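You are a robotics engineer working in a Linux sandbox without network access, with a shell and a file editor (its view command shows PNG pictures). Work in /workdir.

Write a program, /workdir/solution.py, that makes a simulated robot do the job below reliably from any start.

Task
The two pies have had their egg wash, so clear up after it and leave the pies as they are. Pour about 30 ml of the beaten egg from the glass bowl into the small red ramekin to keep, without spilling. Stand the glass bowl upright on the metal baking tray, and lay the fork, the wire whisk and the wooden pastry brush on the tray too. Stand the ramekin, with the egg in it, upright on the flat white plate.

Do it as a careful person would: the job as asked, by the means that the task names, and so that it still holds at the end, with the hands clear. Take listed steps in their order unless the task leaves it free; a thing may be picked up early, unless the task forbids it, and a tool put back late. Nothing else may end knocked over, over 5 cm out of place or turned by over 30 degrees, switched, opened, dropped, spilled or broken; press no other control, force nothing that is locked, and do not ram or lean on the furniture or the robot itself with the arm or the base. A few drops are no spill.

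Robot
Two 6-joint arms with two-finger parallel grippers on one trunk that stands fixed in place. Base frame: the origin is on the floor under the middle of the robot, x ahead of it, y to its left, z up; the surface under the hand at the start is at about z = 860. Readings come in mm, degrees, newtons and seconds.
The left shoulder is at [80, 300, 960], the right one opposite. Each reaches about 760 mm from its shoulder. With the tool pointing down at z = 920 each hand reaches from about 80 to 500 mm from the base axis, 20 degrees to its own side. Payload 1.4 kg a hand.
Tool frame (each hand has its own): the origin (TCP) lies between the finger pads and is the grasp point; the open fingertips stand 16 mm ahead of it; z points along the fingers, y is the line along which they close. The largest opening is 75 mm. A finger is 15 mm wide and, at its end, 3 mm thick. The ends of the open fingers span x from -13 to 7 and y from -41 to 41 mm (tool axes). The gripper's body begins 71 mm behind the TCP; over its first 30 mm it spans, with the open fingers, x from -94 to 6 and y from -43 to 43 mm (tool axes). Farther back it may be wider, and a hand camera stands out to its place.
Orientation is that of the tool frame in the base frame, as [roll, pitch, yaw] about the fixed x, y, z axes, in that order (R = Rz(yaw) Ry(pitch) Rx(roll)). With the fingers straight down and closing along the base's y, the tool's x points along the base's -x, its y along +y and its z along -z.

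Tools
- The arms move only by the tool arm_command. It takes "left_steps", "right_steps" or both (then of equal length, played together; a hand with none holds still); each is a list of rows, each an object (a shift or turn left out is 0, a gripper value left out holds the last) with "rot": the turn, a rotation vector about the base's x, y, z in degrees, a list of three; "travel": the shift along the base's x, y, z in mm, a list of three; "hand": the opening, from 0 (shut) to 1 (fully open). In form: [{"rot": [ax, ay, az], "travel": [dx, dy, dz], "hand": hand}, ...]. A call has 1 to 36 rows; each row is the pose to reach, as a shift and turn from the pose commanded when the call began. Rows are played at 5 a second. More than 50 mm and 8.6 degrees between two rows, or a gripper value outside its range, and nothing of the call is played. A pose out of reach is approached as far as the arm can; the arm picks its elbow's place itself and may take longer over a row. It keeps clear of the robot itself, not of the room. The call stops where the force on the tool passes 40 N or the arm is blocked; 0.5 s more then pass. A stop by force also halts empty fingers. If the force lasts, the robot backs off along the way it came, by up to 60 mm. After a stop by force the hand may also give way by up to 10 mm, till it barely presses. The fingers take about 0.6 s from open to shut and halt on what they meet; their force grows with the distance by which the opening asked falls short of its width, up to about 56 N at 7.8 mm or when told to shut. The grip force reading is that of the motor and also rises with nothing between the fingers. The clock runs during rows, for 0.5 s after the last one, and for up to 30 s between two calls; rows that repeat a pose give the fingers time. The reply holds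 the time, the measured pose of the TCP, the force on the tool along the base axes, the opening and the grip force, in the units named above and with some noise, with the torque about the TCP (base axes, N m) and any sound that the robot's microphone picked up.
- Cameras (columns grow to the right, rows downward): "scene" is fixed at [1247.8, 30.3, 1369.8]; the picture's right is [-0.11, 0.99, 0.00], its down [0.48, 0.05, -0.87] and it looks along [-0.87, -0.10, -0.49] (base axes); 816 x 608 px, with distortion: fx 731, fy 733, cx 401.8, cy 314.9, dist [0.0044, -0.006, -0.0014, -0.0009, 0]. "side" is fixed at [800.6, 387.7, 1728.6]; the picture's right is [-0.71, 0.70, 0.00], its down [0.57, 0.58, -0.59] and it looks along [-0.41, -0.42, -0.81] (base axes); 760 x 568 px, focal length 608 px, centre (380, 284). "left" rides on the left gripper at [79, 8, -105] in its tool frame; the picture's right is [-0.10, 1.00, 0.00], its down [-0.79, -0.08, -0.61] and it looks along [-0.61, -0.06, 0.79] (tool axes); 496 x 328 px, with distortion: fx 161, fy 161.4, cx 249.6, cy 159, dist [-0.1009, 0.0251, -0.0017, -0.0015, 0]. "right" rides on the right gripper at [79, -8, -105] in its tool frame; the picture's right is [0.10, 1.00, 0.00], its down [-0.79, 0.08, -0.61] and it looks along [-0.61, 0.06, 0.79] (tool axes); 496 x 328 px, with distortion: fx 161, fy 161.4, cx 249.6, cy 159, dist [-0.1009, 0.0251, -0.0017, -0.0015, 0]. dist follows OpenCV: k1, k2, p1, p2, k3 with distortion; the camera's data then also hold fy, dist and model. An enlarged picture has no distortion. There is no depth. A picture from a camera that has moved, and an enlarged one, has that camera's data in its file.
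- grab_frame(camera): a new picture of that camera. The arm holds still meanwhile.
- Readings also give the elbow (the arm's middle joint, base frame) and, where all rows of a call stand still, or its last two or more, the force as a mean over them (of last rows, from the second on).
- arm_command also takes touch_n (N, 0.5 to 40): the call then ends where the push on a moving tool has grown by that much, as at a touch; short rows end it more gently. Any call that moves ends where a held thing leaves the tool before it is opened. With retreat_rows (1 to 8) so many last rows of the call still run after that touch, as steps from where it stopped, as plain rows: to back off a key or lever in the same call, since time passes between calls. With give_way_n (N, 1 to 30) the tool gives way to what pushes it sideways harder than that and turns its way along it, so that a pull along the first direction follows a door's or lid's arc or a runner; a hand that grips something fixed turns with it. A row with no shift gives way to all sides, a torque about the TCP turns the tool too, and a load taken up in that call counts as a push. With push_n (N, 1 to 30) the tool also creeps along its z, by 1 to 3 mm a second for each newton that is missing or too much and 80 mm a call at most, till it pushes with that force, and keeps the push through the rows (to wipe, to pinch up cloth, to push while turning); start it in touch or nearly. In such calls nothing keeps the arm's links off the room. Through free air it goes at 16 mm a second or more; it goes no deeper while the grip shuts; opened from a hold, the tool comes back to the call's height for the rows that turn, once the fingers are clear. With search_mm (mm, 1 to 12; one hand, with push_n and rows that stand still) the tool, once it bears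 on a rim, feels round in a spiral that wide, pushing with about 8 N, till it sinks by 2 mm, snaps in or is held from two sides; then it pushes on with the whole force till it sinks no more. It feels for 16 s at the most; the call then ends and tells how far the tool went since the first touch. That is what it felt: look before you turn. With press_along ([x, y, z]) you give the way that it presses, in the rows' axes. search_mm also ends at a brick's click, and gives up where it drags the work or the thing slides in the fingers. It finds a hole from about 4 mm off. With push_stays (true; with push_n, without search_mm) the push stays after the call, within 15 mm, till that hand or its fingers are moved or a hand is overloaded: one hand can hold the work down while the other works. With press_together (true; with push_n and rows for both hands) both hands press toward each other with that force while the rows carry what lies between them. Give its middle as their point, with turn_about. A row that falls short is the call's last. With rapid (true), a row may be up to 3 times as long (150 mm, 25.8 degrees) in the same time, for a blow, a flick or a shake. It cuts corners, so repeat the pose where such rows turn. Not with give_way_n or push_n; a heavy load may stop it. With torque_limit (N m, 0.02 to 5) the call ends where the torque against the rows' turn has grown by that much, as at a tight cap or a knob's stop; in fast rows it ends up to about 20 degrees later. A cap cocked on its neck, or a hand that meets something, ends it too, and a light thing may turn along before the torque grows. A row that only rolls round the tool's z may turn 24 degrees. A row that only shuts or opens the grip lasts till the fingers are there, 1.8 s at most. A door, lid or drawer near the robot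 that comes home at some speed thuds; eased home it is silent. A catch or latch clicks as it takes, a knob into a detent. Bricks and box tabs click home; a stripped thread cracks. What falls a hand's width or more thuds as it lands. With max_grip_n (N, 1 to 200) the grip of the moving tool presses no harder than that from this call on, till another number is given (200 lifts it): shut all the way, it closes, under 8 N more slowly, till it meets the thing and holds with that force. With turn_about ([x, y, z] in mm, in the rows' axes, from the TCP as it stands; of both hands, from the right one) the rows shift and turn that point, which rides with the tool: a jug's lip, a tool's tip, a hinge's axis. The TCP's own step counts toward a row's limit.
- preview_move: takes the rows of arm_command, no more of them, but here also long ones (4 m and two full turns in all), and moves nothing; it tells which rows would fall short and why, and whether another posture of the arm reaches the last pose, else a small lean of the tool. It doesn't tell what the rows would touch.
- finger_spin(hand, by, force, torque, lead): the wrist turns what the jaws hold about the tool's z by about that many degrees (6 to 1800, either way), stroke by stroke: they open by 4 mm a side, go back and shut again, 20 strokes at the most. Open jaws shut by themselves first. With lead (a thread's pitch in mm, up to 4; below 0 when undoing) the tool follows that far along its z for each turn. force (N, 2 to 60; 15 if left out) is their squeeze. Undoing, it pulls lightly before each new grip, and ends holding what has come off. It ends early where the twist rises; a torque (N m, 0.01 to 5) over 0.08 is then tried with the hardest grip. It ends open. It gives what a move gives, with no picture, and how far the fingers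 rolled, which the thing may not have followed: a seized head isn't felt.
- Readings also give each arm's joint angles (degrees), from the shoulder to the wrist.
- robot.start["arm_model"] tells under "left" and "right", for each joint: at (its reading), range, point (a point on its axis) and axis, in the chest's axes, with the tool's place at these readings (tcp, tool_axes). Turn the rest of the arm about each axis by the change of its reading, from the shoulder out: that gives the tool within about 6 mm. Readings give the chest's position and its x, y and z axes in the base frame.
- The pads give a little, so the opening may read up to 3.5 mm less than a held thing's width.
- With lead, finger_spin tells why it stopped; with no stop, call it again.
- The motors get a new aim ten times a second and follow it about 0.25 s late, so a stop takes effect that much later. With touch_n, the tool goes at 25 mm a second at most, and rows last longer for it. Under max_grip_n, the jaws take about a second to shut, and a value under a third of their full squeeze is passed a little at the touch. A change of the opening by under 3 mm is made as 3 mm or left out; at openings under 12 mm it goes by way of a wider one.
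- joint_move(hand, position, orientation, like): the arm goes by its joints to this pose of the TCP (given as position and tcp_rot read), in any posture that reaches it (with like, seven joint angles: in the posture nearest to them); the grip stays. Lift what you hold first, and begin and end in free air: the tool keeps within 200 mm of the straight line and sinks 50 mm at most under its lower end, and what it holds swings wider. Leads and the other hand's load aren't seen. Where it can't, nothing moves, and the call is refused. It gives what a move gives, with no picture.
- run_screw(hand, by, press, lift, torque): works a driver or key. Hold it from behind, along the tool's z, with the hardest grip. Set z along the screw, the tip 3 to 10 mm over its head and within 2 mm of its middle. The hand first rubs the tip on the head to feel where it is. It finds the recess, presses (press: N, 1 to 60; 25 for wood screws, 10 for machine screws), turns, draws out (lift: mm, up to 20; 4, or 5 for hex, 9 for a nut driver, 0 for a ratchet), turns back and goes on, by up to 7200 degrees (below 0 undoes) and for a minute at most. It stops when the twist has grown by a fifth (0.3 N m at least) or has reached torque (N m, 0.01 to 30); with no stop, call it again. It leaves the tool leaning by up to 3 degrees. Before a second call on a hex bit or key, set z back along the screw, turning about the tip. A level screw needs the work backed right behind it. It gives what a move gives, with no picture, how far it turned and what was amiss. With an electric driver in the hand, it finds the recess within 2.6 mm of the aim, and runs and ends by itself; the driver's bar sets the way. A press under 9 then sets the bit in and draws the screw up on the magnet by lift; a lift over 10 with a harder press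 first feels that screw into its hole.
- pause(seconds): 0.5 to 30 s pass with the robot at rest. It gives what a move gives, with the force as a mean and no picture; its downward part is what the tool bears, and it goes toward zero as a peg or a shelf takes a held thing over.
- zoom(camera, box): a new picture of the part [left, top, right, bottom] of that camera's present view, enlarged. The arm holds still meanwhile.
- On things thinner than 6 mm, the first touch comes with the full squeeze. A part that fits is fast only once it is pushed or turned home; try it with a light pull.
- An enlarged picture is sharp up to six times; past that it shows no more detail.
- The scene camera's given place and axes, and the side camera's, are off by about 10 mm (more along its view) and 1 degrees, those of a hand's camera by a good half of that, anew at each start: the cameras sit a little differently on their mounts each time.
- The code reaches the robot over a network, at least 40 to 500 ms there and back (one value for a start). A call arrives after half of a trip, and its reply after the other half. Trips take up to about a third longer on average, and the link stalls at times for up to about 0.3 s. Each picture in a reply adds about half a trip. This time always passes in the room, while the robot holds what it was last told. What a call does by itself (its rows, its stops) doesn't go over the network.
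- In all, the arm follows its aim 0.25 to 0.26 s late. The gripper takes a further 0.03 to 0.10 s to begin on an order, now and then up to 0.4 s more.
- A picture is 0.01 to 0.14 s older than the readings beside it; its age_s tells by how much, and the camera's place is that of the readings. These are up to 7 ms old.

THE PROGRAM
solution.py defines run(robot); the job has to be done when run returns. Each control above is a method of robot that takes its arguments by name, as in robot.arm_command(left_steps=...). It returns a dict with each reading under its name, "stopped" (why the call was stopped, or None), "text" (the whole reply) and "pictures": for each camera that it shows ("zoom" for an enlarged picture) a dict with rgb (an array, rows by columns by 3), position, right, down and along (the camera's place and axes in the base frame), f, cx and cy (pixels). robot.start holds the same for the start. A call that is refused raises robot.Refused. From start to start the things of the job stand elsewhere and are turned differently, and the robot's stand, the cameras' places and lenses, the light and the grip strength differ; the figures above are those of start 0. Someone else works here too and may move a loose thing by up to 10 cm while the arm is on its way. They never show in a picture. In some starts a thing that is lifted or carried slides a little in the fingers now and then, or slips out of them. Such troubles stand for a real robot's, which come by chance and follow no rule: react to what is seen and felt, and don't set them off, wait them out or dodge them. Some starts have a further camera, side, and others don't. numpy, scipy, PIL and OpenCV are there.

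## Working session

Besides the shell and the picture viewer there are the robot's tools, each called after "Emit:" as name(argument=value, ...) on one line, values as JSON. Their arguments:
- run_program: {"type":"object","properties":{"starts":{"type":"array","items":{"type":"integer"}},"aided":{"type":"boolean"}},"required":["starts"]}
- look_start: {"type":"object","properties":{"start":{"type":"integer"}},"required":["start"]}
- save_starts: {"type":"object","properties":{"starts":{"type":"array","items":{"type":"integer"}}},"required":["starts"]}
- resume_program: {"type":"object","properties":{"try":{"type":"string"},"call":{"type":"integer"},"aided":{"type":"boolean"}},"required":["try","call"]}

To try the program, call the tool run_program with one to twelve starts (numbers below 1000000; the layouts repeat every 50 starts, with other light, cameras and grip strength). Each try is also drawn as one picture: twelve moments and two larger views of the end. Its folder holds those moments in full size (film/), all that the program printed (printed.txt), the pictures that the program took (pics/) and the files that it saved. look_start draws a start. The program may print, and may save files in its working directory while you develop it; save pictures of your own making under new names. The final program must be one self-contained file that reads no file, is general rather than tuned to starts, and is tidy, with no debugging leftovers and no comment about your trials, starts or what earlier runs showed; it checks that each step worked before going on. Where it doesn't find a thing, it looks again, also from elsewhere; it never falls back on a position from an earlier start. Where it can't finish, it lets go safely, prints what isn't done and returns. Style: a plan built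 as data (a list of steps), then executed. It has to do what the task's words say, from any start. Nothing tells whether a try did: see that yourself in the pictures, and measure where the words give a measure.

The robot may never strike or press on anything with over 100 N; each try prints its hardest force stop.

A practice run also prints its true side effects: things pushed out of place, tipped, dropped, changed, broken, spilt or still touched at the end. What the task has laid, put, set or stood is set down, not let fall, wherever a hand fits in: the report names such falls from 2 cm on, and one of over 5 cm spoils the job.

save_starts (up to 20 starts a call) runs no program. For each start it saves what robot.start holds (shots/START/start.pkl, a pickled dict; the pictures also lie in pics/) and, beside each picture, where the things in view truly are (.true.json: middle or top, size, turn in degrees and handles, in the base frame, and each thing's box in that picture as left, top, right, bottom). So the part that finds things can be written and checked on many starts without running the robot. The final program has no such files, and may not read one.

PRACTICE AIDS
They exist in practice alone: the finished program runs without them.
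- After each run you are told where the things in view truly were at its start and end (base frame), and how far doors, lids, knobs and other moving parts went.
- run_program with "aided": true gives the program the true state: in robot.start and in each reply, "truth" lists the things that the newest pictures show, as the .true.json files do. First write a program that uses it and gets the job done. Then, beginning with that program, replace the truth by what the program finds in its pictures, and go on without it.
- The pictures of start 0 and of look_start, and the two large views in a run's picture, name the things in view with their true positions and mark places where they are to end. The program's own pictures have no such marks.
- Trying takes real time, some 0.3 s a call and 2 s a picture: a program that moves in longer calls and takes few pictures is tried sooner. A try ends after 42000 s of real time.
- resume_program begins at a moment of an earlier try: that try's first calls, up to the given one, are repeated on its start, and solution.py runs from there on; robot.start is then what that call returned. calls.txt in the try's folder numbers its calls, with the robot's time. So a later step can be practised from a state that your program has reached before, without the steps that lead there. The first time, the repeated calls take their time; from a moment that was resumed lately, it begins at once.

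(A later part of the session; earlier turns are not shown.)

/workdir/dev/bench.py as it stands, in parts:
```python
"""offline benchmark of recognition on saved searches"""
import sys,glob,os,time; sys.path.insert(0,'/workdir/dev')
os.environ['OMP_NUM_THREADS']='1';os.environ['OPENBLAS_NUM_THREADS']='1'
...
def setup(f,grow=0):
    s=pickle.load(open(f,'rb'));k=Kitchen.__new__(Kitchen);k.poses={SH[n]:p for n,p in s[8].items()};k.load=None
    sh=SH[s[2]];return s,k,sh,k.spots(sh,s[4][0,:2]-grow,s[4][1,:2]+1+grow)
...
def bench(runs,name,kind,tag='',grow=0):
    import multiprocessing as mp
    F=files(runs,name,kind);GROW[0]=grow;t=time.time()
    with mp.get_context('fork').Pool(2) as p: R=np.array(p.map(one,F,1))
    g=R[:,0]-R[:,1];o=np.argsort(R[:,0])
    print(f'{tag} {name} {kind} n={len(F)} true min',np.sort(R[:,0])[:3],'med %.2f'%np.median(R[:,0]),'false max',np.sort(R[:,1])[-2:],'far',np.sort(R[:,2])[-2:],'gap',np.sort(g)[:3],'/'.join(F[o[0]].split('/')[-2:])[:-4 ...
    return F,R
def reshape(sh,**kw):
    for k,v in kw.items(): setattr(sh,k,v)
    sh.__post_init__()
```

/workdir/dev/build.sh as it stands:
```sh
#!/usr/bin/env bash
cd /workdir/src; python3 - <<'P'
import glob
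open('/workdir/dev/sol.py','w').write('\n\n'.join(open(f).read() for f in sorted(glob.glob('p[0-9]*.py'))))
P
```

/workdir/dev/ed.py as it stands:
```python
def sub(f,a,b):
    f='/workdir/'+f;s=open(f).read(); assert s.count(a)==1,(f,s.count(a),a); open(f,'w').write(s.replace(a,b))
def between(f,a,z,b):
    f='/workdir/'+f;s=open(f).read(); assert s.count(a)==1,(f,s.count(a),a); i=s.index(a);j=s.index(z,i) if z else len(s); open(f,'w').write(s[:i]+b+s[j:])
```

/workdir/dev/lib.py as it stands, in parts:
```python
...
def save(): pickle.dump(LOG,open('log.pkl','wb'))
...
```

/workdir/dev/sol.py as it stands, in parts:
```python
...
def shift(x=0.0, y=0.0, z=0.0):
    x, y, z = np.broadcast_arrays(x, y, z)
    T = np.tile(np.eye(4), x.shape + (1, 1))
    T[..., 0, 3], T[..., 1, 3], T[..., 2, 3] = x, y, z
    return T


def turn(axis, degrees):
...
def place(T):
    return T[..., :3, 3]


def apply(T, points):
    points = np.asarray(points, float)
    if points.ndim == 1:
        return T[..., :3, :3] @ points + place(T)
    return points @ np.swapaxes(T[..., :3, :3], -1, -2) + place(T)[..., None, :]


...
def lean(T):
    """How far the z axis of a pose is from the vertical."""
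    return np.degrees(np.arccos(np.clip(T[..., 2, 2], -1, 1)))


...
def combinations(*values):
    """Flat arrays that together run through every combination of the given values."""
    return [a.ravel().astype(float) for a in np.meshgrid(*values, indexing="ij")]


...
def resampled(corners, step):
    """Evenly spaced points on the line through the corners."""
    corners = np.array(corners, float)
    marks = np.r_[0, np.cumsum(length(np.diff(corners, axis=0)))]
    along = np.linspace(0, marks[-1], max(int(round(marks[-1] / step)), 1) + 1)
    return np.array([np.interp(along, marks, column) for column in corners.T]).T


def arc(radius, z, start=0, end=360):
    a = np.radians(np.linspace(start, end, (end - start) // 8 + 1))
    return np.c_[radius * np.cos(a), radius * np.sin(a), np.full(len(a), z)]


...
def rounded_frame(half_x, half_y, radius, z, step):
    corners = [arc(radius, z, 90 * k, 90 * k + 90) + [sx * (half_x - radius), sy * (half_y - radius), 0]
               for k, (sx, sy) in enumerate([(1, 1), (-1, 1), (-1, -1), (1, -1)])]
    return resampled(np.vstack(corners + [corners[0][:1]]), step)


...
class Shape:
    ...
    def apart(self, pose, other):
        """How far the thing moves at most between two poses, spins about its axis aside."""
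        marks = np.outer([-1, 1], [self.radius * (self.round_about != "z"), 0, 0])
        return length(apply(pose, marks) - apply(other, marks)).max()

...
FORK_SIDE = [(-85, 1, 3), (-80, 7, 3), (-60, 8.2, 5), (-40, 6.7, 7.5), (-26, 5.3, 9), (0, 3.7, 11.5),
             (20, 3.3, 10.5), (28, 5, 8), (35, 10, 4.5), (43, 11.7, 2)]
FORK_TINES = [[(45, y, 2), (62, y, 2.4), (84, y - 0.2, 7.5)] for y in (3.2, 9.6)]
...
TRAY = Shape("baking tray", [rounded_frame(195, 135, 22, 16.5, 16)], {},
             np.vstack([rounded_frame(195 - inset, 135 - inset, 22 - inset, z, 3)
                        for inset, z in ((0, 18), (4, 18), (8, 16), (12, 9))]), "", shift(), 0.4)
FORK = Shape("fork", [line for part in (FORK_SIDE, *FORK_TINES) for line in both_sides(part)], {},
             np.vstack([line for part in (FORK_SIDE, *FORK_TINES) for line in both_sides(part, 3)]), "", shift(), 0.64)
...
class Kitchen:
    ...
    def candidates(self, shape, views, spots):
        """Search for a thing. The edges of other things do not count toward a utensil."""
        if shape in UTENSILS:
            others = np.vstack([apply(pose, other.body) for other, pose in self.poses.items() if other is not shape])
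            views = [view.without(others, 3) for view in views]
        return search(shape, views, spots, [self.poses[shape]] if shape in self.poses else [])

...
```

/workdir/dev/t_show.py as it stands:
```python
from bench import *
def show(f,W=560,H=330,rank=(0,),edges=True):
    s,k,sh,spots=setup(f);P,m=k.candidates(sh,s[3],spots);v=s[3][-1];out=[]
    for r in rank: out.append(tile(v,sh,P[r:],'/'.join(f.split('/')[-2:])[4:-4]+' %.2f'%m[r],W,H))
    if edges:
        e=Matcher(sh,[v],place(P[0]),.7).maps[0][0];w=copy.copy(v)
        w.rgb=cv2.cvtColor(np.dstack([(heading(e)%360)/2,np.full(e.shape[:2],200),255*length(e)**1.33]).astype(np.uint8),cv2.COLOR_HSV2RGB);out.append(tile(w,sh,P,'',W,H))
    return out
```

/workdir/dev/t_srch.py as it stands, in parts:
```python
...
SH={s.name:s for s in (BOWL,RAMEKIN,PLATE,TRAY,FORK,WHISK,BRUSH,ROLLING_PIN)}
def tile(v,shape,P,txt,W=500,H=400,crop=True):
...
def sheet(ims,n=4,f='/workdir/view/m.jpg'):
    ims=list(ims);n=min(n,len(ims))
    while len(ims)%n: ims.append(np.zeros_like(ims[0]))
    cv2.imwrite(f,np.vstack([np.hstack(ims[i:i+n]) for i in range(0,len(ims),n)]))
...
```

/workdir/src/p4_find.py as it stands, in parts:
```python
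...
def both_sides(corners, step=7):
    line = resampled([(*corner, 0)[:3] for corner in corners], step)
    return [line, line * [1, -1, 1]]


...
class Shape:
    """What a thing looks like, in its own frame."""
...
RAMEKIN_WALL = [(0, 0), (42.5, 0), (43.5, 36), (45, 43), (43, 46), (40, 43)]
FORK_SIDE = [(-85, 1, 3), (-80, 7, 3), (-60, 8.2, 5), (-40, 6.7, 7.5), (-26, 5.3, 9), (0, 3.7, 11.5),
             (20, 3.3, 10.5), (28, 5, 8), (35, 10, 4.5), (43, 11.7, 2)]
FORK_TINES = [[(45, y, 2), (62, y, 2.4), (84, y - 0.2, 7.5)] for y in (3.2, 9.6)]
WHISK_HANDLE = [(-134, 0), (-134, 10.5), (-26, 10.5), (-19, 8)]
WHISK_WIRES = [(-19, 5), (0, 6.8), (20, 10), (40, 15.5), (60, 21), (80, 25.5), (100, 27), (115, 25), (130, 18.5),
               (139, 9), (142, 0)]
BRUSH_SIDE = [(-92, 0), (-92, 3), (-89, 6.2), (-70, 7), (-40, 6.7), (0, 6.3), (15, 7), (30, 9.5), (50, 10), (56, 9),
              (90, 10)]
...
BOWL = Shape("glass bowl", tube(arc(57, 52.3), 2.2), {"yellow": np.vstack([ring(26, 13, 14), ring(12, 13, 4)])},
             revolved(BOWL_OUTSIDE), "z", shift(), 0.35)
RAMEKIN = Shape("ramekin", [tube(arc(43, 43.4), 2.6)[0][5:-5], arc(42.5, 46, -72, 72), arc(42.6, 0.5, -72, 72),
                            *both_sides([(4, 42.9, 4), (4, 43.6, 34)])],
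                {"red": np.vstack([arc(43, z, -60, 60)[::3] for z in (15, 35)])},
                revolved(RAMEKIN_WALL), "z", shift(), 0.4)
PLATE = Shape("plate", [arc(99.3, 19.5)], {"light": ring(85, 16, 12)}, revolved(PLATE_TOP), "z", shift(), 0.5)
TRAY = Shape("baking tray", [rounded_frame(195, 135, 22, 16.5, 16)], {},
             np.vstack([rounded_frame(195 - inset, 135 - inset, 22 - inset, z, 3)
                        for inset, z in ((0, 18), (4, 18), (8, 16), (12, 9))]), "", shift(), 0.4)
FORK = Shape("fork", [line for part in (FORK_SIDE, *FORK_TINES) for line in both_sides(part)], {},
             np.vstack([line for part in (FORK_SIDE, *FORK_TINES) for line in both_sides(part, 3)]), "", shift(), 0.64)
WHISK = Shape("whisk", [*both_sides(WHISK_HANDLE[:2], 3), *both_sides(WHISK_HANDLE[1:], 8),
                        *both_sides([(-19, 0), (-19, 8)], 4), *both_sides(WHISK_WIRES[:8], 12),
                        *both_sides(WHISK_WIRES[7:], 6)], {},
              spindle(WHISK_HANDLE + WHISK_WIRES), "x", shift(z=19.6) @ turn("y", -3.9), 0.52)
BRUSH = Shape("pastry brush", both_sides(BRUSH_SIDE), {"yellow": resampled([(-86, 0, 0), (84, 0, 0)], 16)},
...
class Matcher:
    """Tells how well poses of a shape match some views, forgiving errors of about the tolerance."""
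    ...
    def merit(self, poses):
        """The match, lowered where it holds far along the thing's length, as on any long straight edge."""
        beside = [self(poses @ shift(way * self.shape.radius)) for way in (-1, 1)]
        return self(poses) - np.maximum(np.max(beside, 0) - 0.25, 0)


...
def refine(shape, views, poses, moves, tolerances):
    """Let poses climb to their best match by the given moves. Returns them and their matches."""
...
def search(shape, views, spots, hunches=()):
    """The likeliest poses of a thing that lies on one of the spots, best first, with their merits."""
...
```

```bash
cd /workdir && cat > /tmp/e.py <<'P'
import sys; sys.path.insert(0,'/workdir/dev')
from ed import *
f='src/p4_find.py'
sub(f,'BRUSH_SIDE = [(-92, 0)','WHISK_STREAKS = [[(-130, 4), (-26, 4)], *(np.multiply(WHISK_WIRES[1:7], (1, share)) for share in (0.25, 0.72))]\nBRUSH_SIDE = [(-92, 0)')
sub(f,'''                        *both_sides(WHISK_WIRES[7:], 6)], {},''','''                        *both_sides(WHISK_WIRES[7:], 6),
                        *(line for streak in WHISK_STREAKS for line in both_sides(streak, 10))], {},''')
sub(f,'turn("y", -3.9), 0.52)','turn("y", -3.9), 0.48)')
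P
python3 /tmp/e.py && bash dev/build.sh && cat > dev/t_x.py <<'P'
from bench import *
runs=['015','016']
for n in ('bowl','ramekin','fork','brush','tray','plate'):
    bench(runs,n,'global')
    if n not in('tray','plate'): bench(runs,n,'hand')
    bench(runs[1:],n,'scene',grow=40)
P
cd dev && python3 t_x.py
```

```text
 bowl global n=12 true min [0.22 0.36 0.48] med 0.52 false max [0.19 0.2 ] far [0.17 0.2 ] gap [0.1 0.2 0.3] 015_start5/bowl_global_20_4 8s
 bowl hand n=22 true min [0.31 0.32 0.35] med 0.41 false max [0.28 0.29] far [0. 0.] gap [0.08 0.1  0.12] 016_start9/bowl_hand_71_8 2s
 bowl scene n=24 true min [0.55 0.55 0.55] med 0.68 false max [0.   0.19] far [0. 0.] gap [0.52 0.55 0.55] 016_start41/bowl_scene_26_10 4s
 ramekin global n=12 true min [0.51 0.53 0.55] med 0.57 false max [0.19 0.2 ] far [0.19 0.2 ] gap [0.37 0.39 0.4 ] 015_start3/ramekin_global_20_2 14s
 ramekin hand n=23 true min [0.28 0.29 0.29] med 0.41 false max [0.26 0.27] far [0. 0.] gap [0.01 0.04 0.04] 016_start2/ramekin_hand_246_84 2s
 ramekin scene n=59 true min [0.63 0.64 0.65] med 0.73 false max [0.14 0.35] far [0. 0.] gap [0.37 0.49 0.64] 016_start12/ramekin_scene_88_12 10s
 fork global n=12 true min [0.65 0.68 0.7 ] med 0.72 false max [0.56 0.56] far [0.54 0.56] gap [0.16 0.17 0.2 ] 015_start0/fork_global_20_7 22s
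 fork hand n=22 true min [0.65 0.66 0.66] med 0.72 false max [0.57 0.59] far [0.57 0.59] gap [0.17 0.18 0.19] 015_start0/fork_hand_93_26 3s
 fork scene n=24 true min [0.52 0.53 0.54] med 0.63 false max [0.64 0.65] far [0.53 0.53] gap [0.09 0.11 0.11] 016_start6/fork_scene_262_62 6s
 brush global n=12 true min [0.68 0.69 0.71] med 0.73 false max [0.61 0.62] far [0.61 0.62] gap [0.1  0.15 0.16] 016_start41/brush_global_20_5 30s
 brush hand n=22 true min [0.63 0.63 0.65] med 0.69 false max [0.62 0.63] far [0.62 0.63] gap [0.01 0.02 0.06] 016_start4/brush_hand_201_45 3s
 brush scene n=24 true min [0.65 0.65 0.65] med 0.78 false max [0.68 0.69] far [0.63 0.64] gap [0.09 0.11 0.15] 016_start41/brush_scene_48_28 7s
 tray global n=12 true min [0.5  0.54 0.54] med 0.59 false max [0.51 0.51] far [0.41 0.42] gap [0.08 0.09 0.11] 016_start4/tray_global_64_0 28s
 tray scene n=123 true min [0.45 0.45 0.46] med 0.56 false max [0.49 0.52] far [0.42 0.43] gap [0.02 0.03 0.04] 016_start4/tray_scene_271_62 23s
 plate global n=12 true min [0.6  0.6  0.63] med 0.67 false max [0.35 0.4 ] far [0.35 0.4 ] gap [0.25 0.25 0.29] 016_start2/plate_global_20_1 9s
 plate scene n=38 true min [0.63 0.7  0.71] med 0.84 false max [0.38 0.38] far [0.38 0.38] gap [0.35 0.37 0.38] 016_start6/plate_scene_250_56 5s
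```

```bash
cd /workdir && cat > dev/t_x.py <<'P'
from t_show import *
c='/workdir/cache/srch/'
ims=show(c+'016_start4/tray_scene_271_62.pkl',rank=(0,1))
for f in ('016_start2/ramekin_hand_246_84','016_start9/bowl_hand_71_8','016_start6/fork_scene_262_62'): ims+=show(c+f+'.pkl',edges=False)
s,k,sh,spots=setup(c+'015_start5/bowl_global_20_4.pkl')
ims+=[tile(v,sh,s[5],'bowl5',560,330) for v in s[3]]
ims+=show(glob.glob(c+'016_start41/fork_scene_46*')[0],edges=False)
sheet(ims,3)
P
cd dev && python3 t_x.py
```

```text
(no output)
```

View /workdir/view/m.jpg

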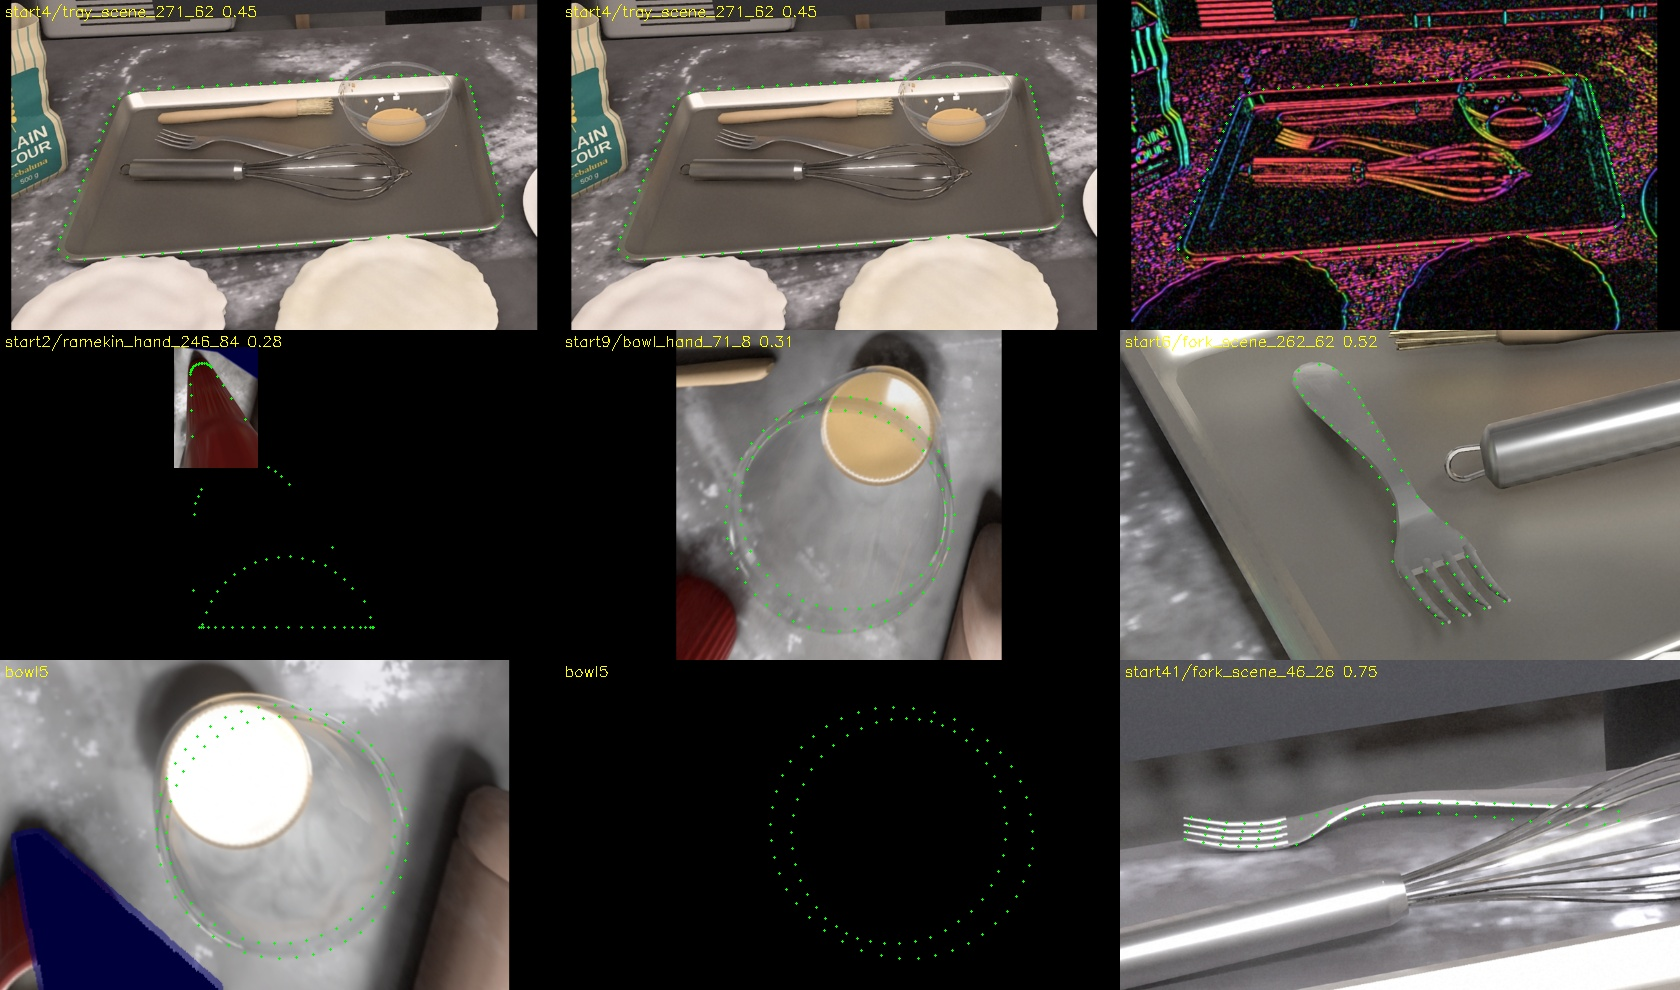

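```bash
cd /workdir && cat > dev/t_x.py <<'P'
from bench import *
import bench as B
runs=['015','016']
def go(tag):
    bench(runs[1:],'fork','global',tag);bench(runs,'fork','hand',tag);bench(runs[1:],'fork','scene',tag,60)
tines=[l for p in FORK_TINES for l in both_sides(p)]
end=[(-85.5,0,3),(-84.5,3.5,3),(-82,6,3),(-78,7.5,3.2)]
reshape(FORK,outline=both_sides(end,2.2)+both_sides(end[-1:]+FORK_SIDE[2:8],8)+both_sides(FORK_SIDE[7:],2.5)+tines);go('dense ends')
neck=both_sides([(-26,0.01,9),(20,0.01,10.5)],8)
F=B.files
B.files=lambda *a:F(*a)[::3] if a[1]=='tray' else F(*a)
bench(runs[1:],'tray','scene','base',40)
def corners(hx,hy,r,z): return [resampled(arc(r,z,90*k,90*k+90)+[sx*(hx-r),sy*(hy-r),0],6) for k,(sx,sy) in enumerate([(1,1),(-1,1),(-1,-1),(1,-1)])]
b=TRAY.outline[:]
reshape(TRAY,outline=b+corners(195,135,22,16.5));bench(runs[1:],'tray','scene','corners',40)
reshape(TRAY,outline=b+[rounded_frame(179,119,12,4,16)]);bench(runs[1:],'tray','scene','floor',40)
reshape(TRAY,outline=b+[rounded_frame(190,130,17,17.5,16)]);bench(runs[1:],'tray','scene','inner',40)
for hx,r in((194,14),(193,16),(195,14)):
    reshape(TRAY,outline=[rounded_frame(hx,hx-60,r,16.5,16)]+corners(hx,hx-60,r,16.5));bench(runs[1:],'tray','scene',f'r{hx},{r}',40)
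for f,g in zip(F(runs,'bowl','global'),F(runs,'ramekin','global')):
    s,k,sh,spots=setup(f);V=setup(g)[0][3];P,m=k.candidates(sh,V,spots);print(m[:2],round(sh.apart(P[0],s[7])),end='; ')
P
cd dev && python3 t_x.py
```

```text
dense ends fork global n=8 true min [0.61 0.68 0.68] med 0.69 false max [0.47 0.49] far [0.47 0.49] gap [0.14 0.23 0.23] 016_start13/fork_global_64_7 15s
dense ends fork hand n=22 true min [0.59 0.6  0.61] med 0.70 false max [0.53 0.54] far [0.53 0.54] gap [0.17 0.19 0.2 ] 015_start0/fork_hand_93_26 3s
dense ends fork scene n=24 true min [0.52 0.53 0.54] med 0.62 false max [0.57 0.58] far [0.5  0.52] gap [0.11 0.13 0.14] 016_start6/fork_scene_262_62 6s
base tray scene n=41 true min [0.45 0.47 0.47] med 0.56 false max [0.47 0.48] far [0.42 0.42] gap [0.04 0.04 0.05] 016_start4/tray_scene_273_64 8s
corners tray scene n=41 true min [0.44 0.46 0.46] med 0.53 false max [0.39 0.39] far [0.38 0.39] gap [0.1  0.12 0.15] 016_start4/tray_scene_273_64 9s
floor tray scene n=41 true min [0.45 0.47 0.48] med 0.57 false max [0.45 0.45] far [0.35 0.36] gap [0.08 0.09 0.12] 016_start9/tray_scene_187_40 10s
inner tray scene n=41 true min [0.42 0.44 0.44] med 0.46 false max [0.4 0.4] far [0.35 0.36] gap [0.05 0.06 0.07] 016_start9/tray_scene_187_40 10s
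r194,14 tray scene n=41 true min [0.47 0.47 0.49] med 0.56 false max [0.47 0.48] far [0.41 0.42] gap [0.05 0.1  0.1 ] 016_start4/tray_scene_165_33 8s
r193,16 tray scene n=41 true min [0.53 0.54 0.55] med 0.61 false max [0.48 0.5 ] far [0.44 0.44] gap [0.09 0.11 0.12] 016_start9/tray_scene_187_40 8s
r195,14 tray scene n=41 true min [0.42 0.44 0.44] med 0.48 false max [0.43 0.46] far [0.41 0.41] gap [0.06 0.06 0.06] 016_start4/tray_scene_192_41 8s
[0.55 0.32] 1; [0.6  0.36] 1; [0.55 0.31] 1; [0.3  0.22] 0; [0.5  0.31] 1; [0.54 0.33] 1; [0.45 0.31] 1; [0.59 0.35] 1; [0.6  0.34] 1; [0.53 0.41] 2; [0.47 0.32] 1; [0.49 0.33] 1; 
```

```bash
cd /workdir && cat > /tmp/e.py <<'P'
import sys; sys.path.insert(0,'/workdir/dev')
from ed import *
f='src/p4_find.py'
between(f,'FORK_SIDE =','FORK_TINES','''FORK_END = [(-85.5, 0, 3), (-84.5, 3.5, 3), (-82, 6, 3), (-78, 7.5, 3.2)]
FORK_SIDE = [(-78, 7.5, 3.2), (-60, 8.2, 5), (-40, 6.7, 7.5), (-26, 5.3, 9), (0, 3.7, 11.5), (20, 3.3, 10.5), (28, 5, 8)]
FORK_SHOULDER = [(28, 5, 8), (35, 10, 4.5), (43, 11.7, 2)]
''')
sub(f,'WHISK_HANDLE = ','''FORK_LINES = [*both_sides(FORK_END, 2.2), *both_sides(FORK_SIDE, 8), *both_sides(FORK_SHOULDER, 2.5),
              *(line for tine in FORK_TINES for line in both_sides(tine))]
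WHISK_HANDLE = ''')
between(f,'FORK = Shape','WHISK = Shape','''FORK = Shape("fork", FORK_LINES, {}, np.vstack([resampled(line, 3) for line in FORK_LINES]), "", shift(), 0.57)
''')
sub(f,'[rounded_frame(195, 135, 22, 16.5, 16)]','[rounded_frame(193, 133, 17, 16.5, 12), rounded_frame(179, 119, 12, 4, 24)]')
sub(f,'''(12, 9))]), "", shift(), 0.4)''','''(12, 9))]), "", shift(), 0.47)''')
sub(f,'''"z", shift(), 0.35)''','''"z", shift(), 0.33)''')
P
python3 /tmp/e.py && bash dev/build.sh && cat > dev/t_x.py <<'P'
from bench import *
import bench as B
runs=['015','016']
F=B.files
bench(runs[1:],'tray','global')
B.files=lambda *a:F(*a)[::3] if a[1]=='tray' else F(*a)
bench(runs[1:],'tray','scene','base',40)
P
cd dev && python3 t_x.py; cat > /workdir/dev/t_checks.py <<'P'
import sys,glob,re
for d in sorted(glob.glob('/workdir/runs/'+sys.argv[1]+'*')):
    out=[];last=None
    for l in open(d+'/notes.txt'):
        m=re.search(r"check (.*) open ([\d.]+).*'err', \[(.*)\], 'tilt', (\d+)",l)
        if m:
            n=m[1].split()[-1][:3];out.append(('| '+n+' ' if n!=last else '')+f"{m[2]}/{int(float(m[3].split(',')[2]))}/{m[4]}");last=n
    print(d.split('start')[1],*out)
P
python3 t_checks.py 016
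```

```text
 tray global n=8 true min [0.53 0.53 0.53] med 0.55 false max [0.47 0.48] far [0.   0.26] gap [0.08 0.09 0.11] 016_start9/tray_global_64_0 21s
base tray scene n=41 true min [0.49 0.52 0.53] med 0.62 false max [0.5 0.5] far [0.4  0.44] gap [0.12 0.12 0.14] 016_start9/tray_scene_187_40 10s
10 | bow 4.7/2/2 4.7/2/2 4.7/1/2 4.7/3/2 4.7/3/5 | for 13.0/0/0 13.0/0/1 | whi 19.4/-7/0 19.4/-5/30 | bru 12.2/-1/18 12.2/-2/33 | ram 9.7/2/2 9.7/6/4
12 | bow 4.7/1/2 4.7/1/2 4.7/1/2 4.7/1/2 4.3/4/5 | for 11.7/1/1 11.7/1/1 | whi 19.1/-8/0 19.1/-8/0 | bru 12.1/-1/20 12.1/-1/20 | ram 8.6/4/1 8.6/3/4
13 | bow 5.1/0/2 5.1/-1/2 4.9/0/2 4.9/-1/2 4.9/0/2 | for 12.8/-1/1 12.8/1/0 | whi 19.4/-8/1 19.4/-7/1 | bru 12.1/0/19 12.1/0/19 | ram 11.6/-1/1 11.6/3/3
2 | bow 4.6/0/1 2.9/3/8 2.9/2/8 2.9/2/8 2.9/1/7 | for 12.2/1/1 12.2/2/3 | whi 19.4/-7/1 19.4/-7/0 | bru 11.9/1/26 11.9/0/41 | ram 10.1/5/1 9.9/10/6
4 | bow 3.8/1/2 3.8/2/2 3.8/3/2 2.9/5/6 2.1/18/5 | for 13.3/1/0 13.3/3/15 | whi 19.5/-8/0 19.3/-7/28 | bru 11.8/-1/21 11.8/0/6 | ram 11.1/4/2 9.4/5/11
41
6 | bow 4.8/2/2 4.6/2/2 4.6/2/2 4.6/2/2 4.8/2/3 | for 13.1/-1/0 13.1/-1/0 | whi 19.5/-7/0 19.5/-5/15 | bru 12.2/0/19 12.2/-1/18 | ram 8.8/4/4 8.8/6/4
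9 | bow 3.3/2/2 3.3/0/3 3.1/1/2 3.1/1/3 3.1/0/3 | for 13.3/-1/0 13.3/-1/0 | whi 19.3/-8/1 19.2/-7/28 | bru 12.2/-1/18 12.2/1/33 | ram 7.8/2/2 7.0/2/8
```

```bash
cd /workdir && cat >> src/p4_find.py <<'P'


def search_in_hand(shape, view, pose, pivot):
    """The pose of a vessel that may have sunk and tipped in the fingers at the pivot, and its merit."""
    aside, up, roll, pitch = combinations(range(-9, 10, 3), range(-21, 7, 3), *[range(-20, 21, 4)] * 2)
    poses = shift(*pivot) @ shift(0, aside, up) @ turn("x", roll) @ turn("y", pitch) @ shift(*-pivot) @ pose
    scores = Matcher(shape, [view], pivot, 2, every=2)(poses)
    poses, merits = refine(shape, [view], poses[np.argsort(-scores)[:20]], np.eye(6)[1:5], [1.2, 0.6])
    return poses[merits.argmax()], merits.max()
P
bash dev/build.sh; cat > dev/t_hold.py <<'P'
from bench import *
ims=[]
for d in sorted(g for r in sys.argv[1:] for g in glob.glob('/workdir/runs/'+r+'*')):
    out=[]
    for s in pickle.load(open(d+'/save.pkl','rb')):
        if s[0]=='inhand' and SH[s[2]] in(BOWL,RAMEKIN):
            sh=SH[s[2]];t=time.time();P,m=search_in_hand(sh,s[3][-1],s[5][0],place(s[4]));t=time.time()-t
            ez=apply(P,[0,0,27.5 if sh is BOWL else 23])[2]-s[7]['centre'][2]
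            out.append(f"{s[2][0]} {m:.2f} z{ez:+.0f} t{lean(P):.0f}/{s[7]['tilt']}")
            if abs(ez)>3.5 or abs(lean(P)-s[7]['tilt'])>3 or m<.45: ims.append(tile(s[3][-1],sh,[P],d[-7:]+out[-1],400,300))
    print(d.split('start')[1],'; '.join(out))
print(t)
if ims: sheet(ims[:8])
P
cd dev && python3 t_hold.py 015 016
```

```text
0 g 0.65 z+1 t2/2; g 0.60 z+1 t2/2; g 0.58 z+1 t2/2; g 0.59 z-1 t2/2; g 0.56 z+2 t3/2; r 0.76 z+0 t4/4; r 0.63 z+5 t3/4
2 g 0.65 z+0 t1/1; g 0.55 z+0 t2/2; g 0.52 z+1 t2/2; g 0.52 z+2 t1/2; g 0.53 z+5 t1/1; r 0.72 z+2 t3/4
3 g 0.64 z-0 t2/2; g 0.58 z+0 t2/2; g 0.60 z-2 t4/4; g 0.57 z-1 t4/4; g 0.62 z+3 t4/4; r 0.70 z+2 t3/3; r 0.65 z-1 t3/3
5 g 0.63 z+2 t2/2; g 0.59 z-0 t2/2; g 0.59 z+0 t2/2; g 0.58 z+1 t2/2; g 0.60 z+2 t2/2; r 0.65 z+2 t5/5; r 0.65 z+4 t9/9
10 g 0.68 z-1 t1/2; g 0.66 z+0 t2/2; g 0.64 z+2 t2/2; g 0.63 z+2 t2/2; g 0.56 z-0 t5/5; r 0.72 z+1 t2/2; r 0.67 z+3 t5/4
12 g 0.61 z+2 t2/2; g 0.52 z+3 t2/2; g 0.51 z+4 t2/2; g 0.51 z+1 t2/2; g 0.48 z-3 t8/5; r 0.72 z+1 t1/1; r 0.64 z+1 t4/4
13 g 0.65 z+1 t2/2; g 0.65 z+1 t2/2; g 0.63 z+2 t2/2; g 0.62 z+2 t2/2; g 0.55 z-1 t3/2; r 0.67 z+2 t1/1; r 0.69 z-3 t3/3
2 g 0.70 z+2 t1/1; g 0.58 z+3 t7/8; g 0.57 z-1 t8/8; g 0.56 z+3 t8/8; g 0.56 z+0 t8/7; r 0.71 z+2 t1/1; r 0.78 z-4 t6/6
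4 g 0.64 z+1 t2/2; g 0.60 z-0 t1/2; g 0.60 z+0 t2/2; g 0.62 z-1 t6/6; g 0.62 z+3 t5/5; r 0.70 z+1 t2/2; r 0.64 z+2 t11/11
41 
6 g 0.66 z+0 t2/2; g 0.61 z-0 t2/2; g 0.63 z-1 t2/2; g 0.61 z-1 t2/2; g 0.58 z-0 t3/3; r 0.63 z+1 t4/4; r 0.65 z+2 t3/4
9 g 0.52 z+13 t14/2; g 0.60 z-1 t3/3; g 0.61 z+1 t3/2; g 0.61 z+0 t3/3; g 0.55 z+1 t4/3; r 0.64 z+0 t1/2; r 0.65 z+2 t8/8
0.3603789806365967
```

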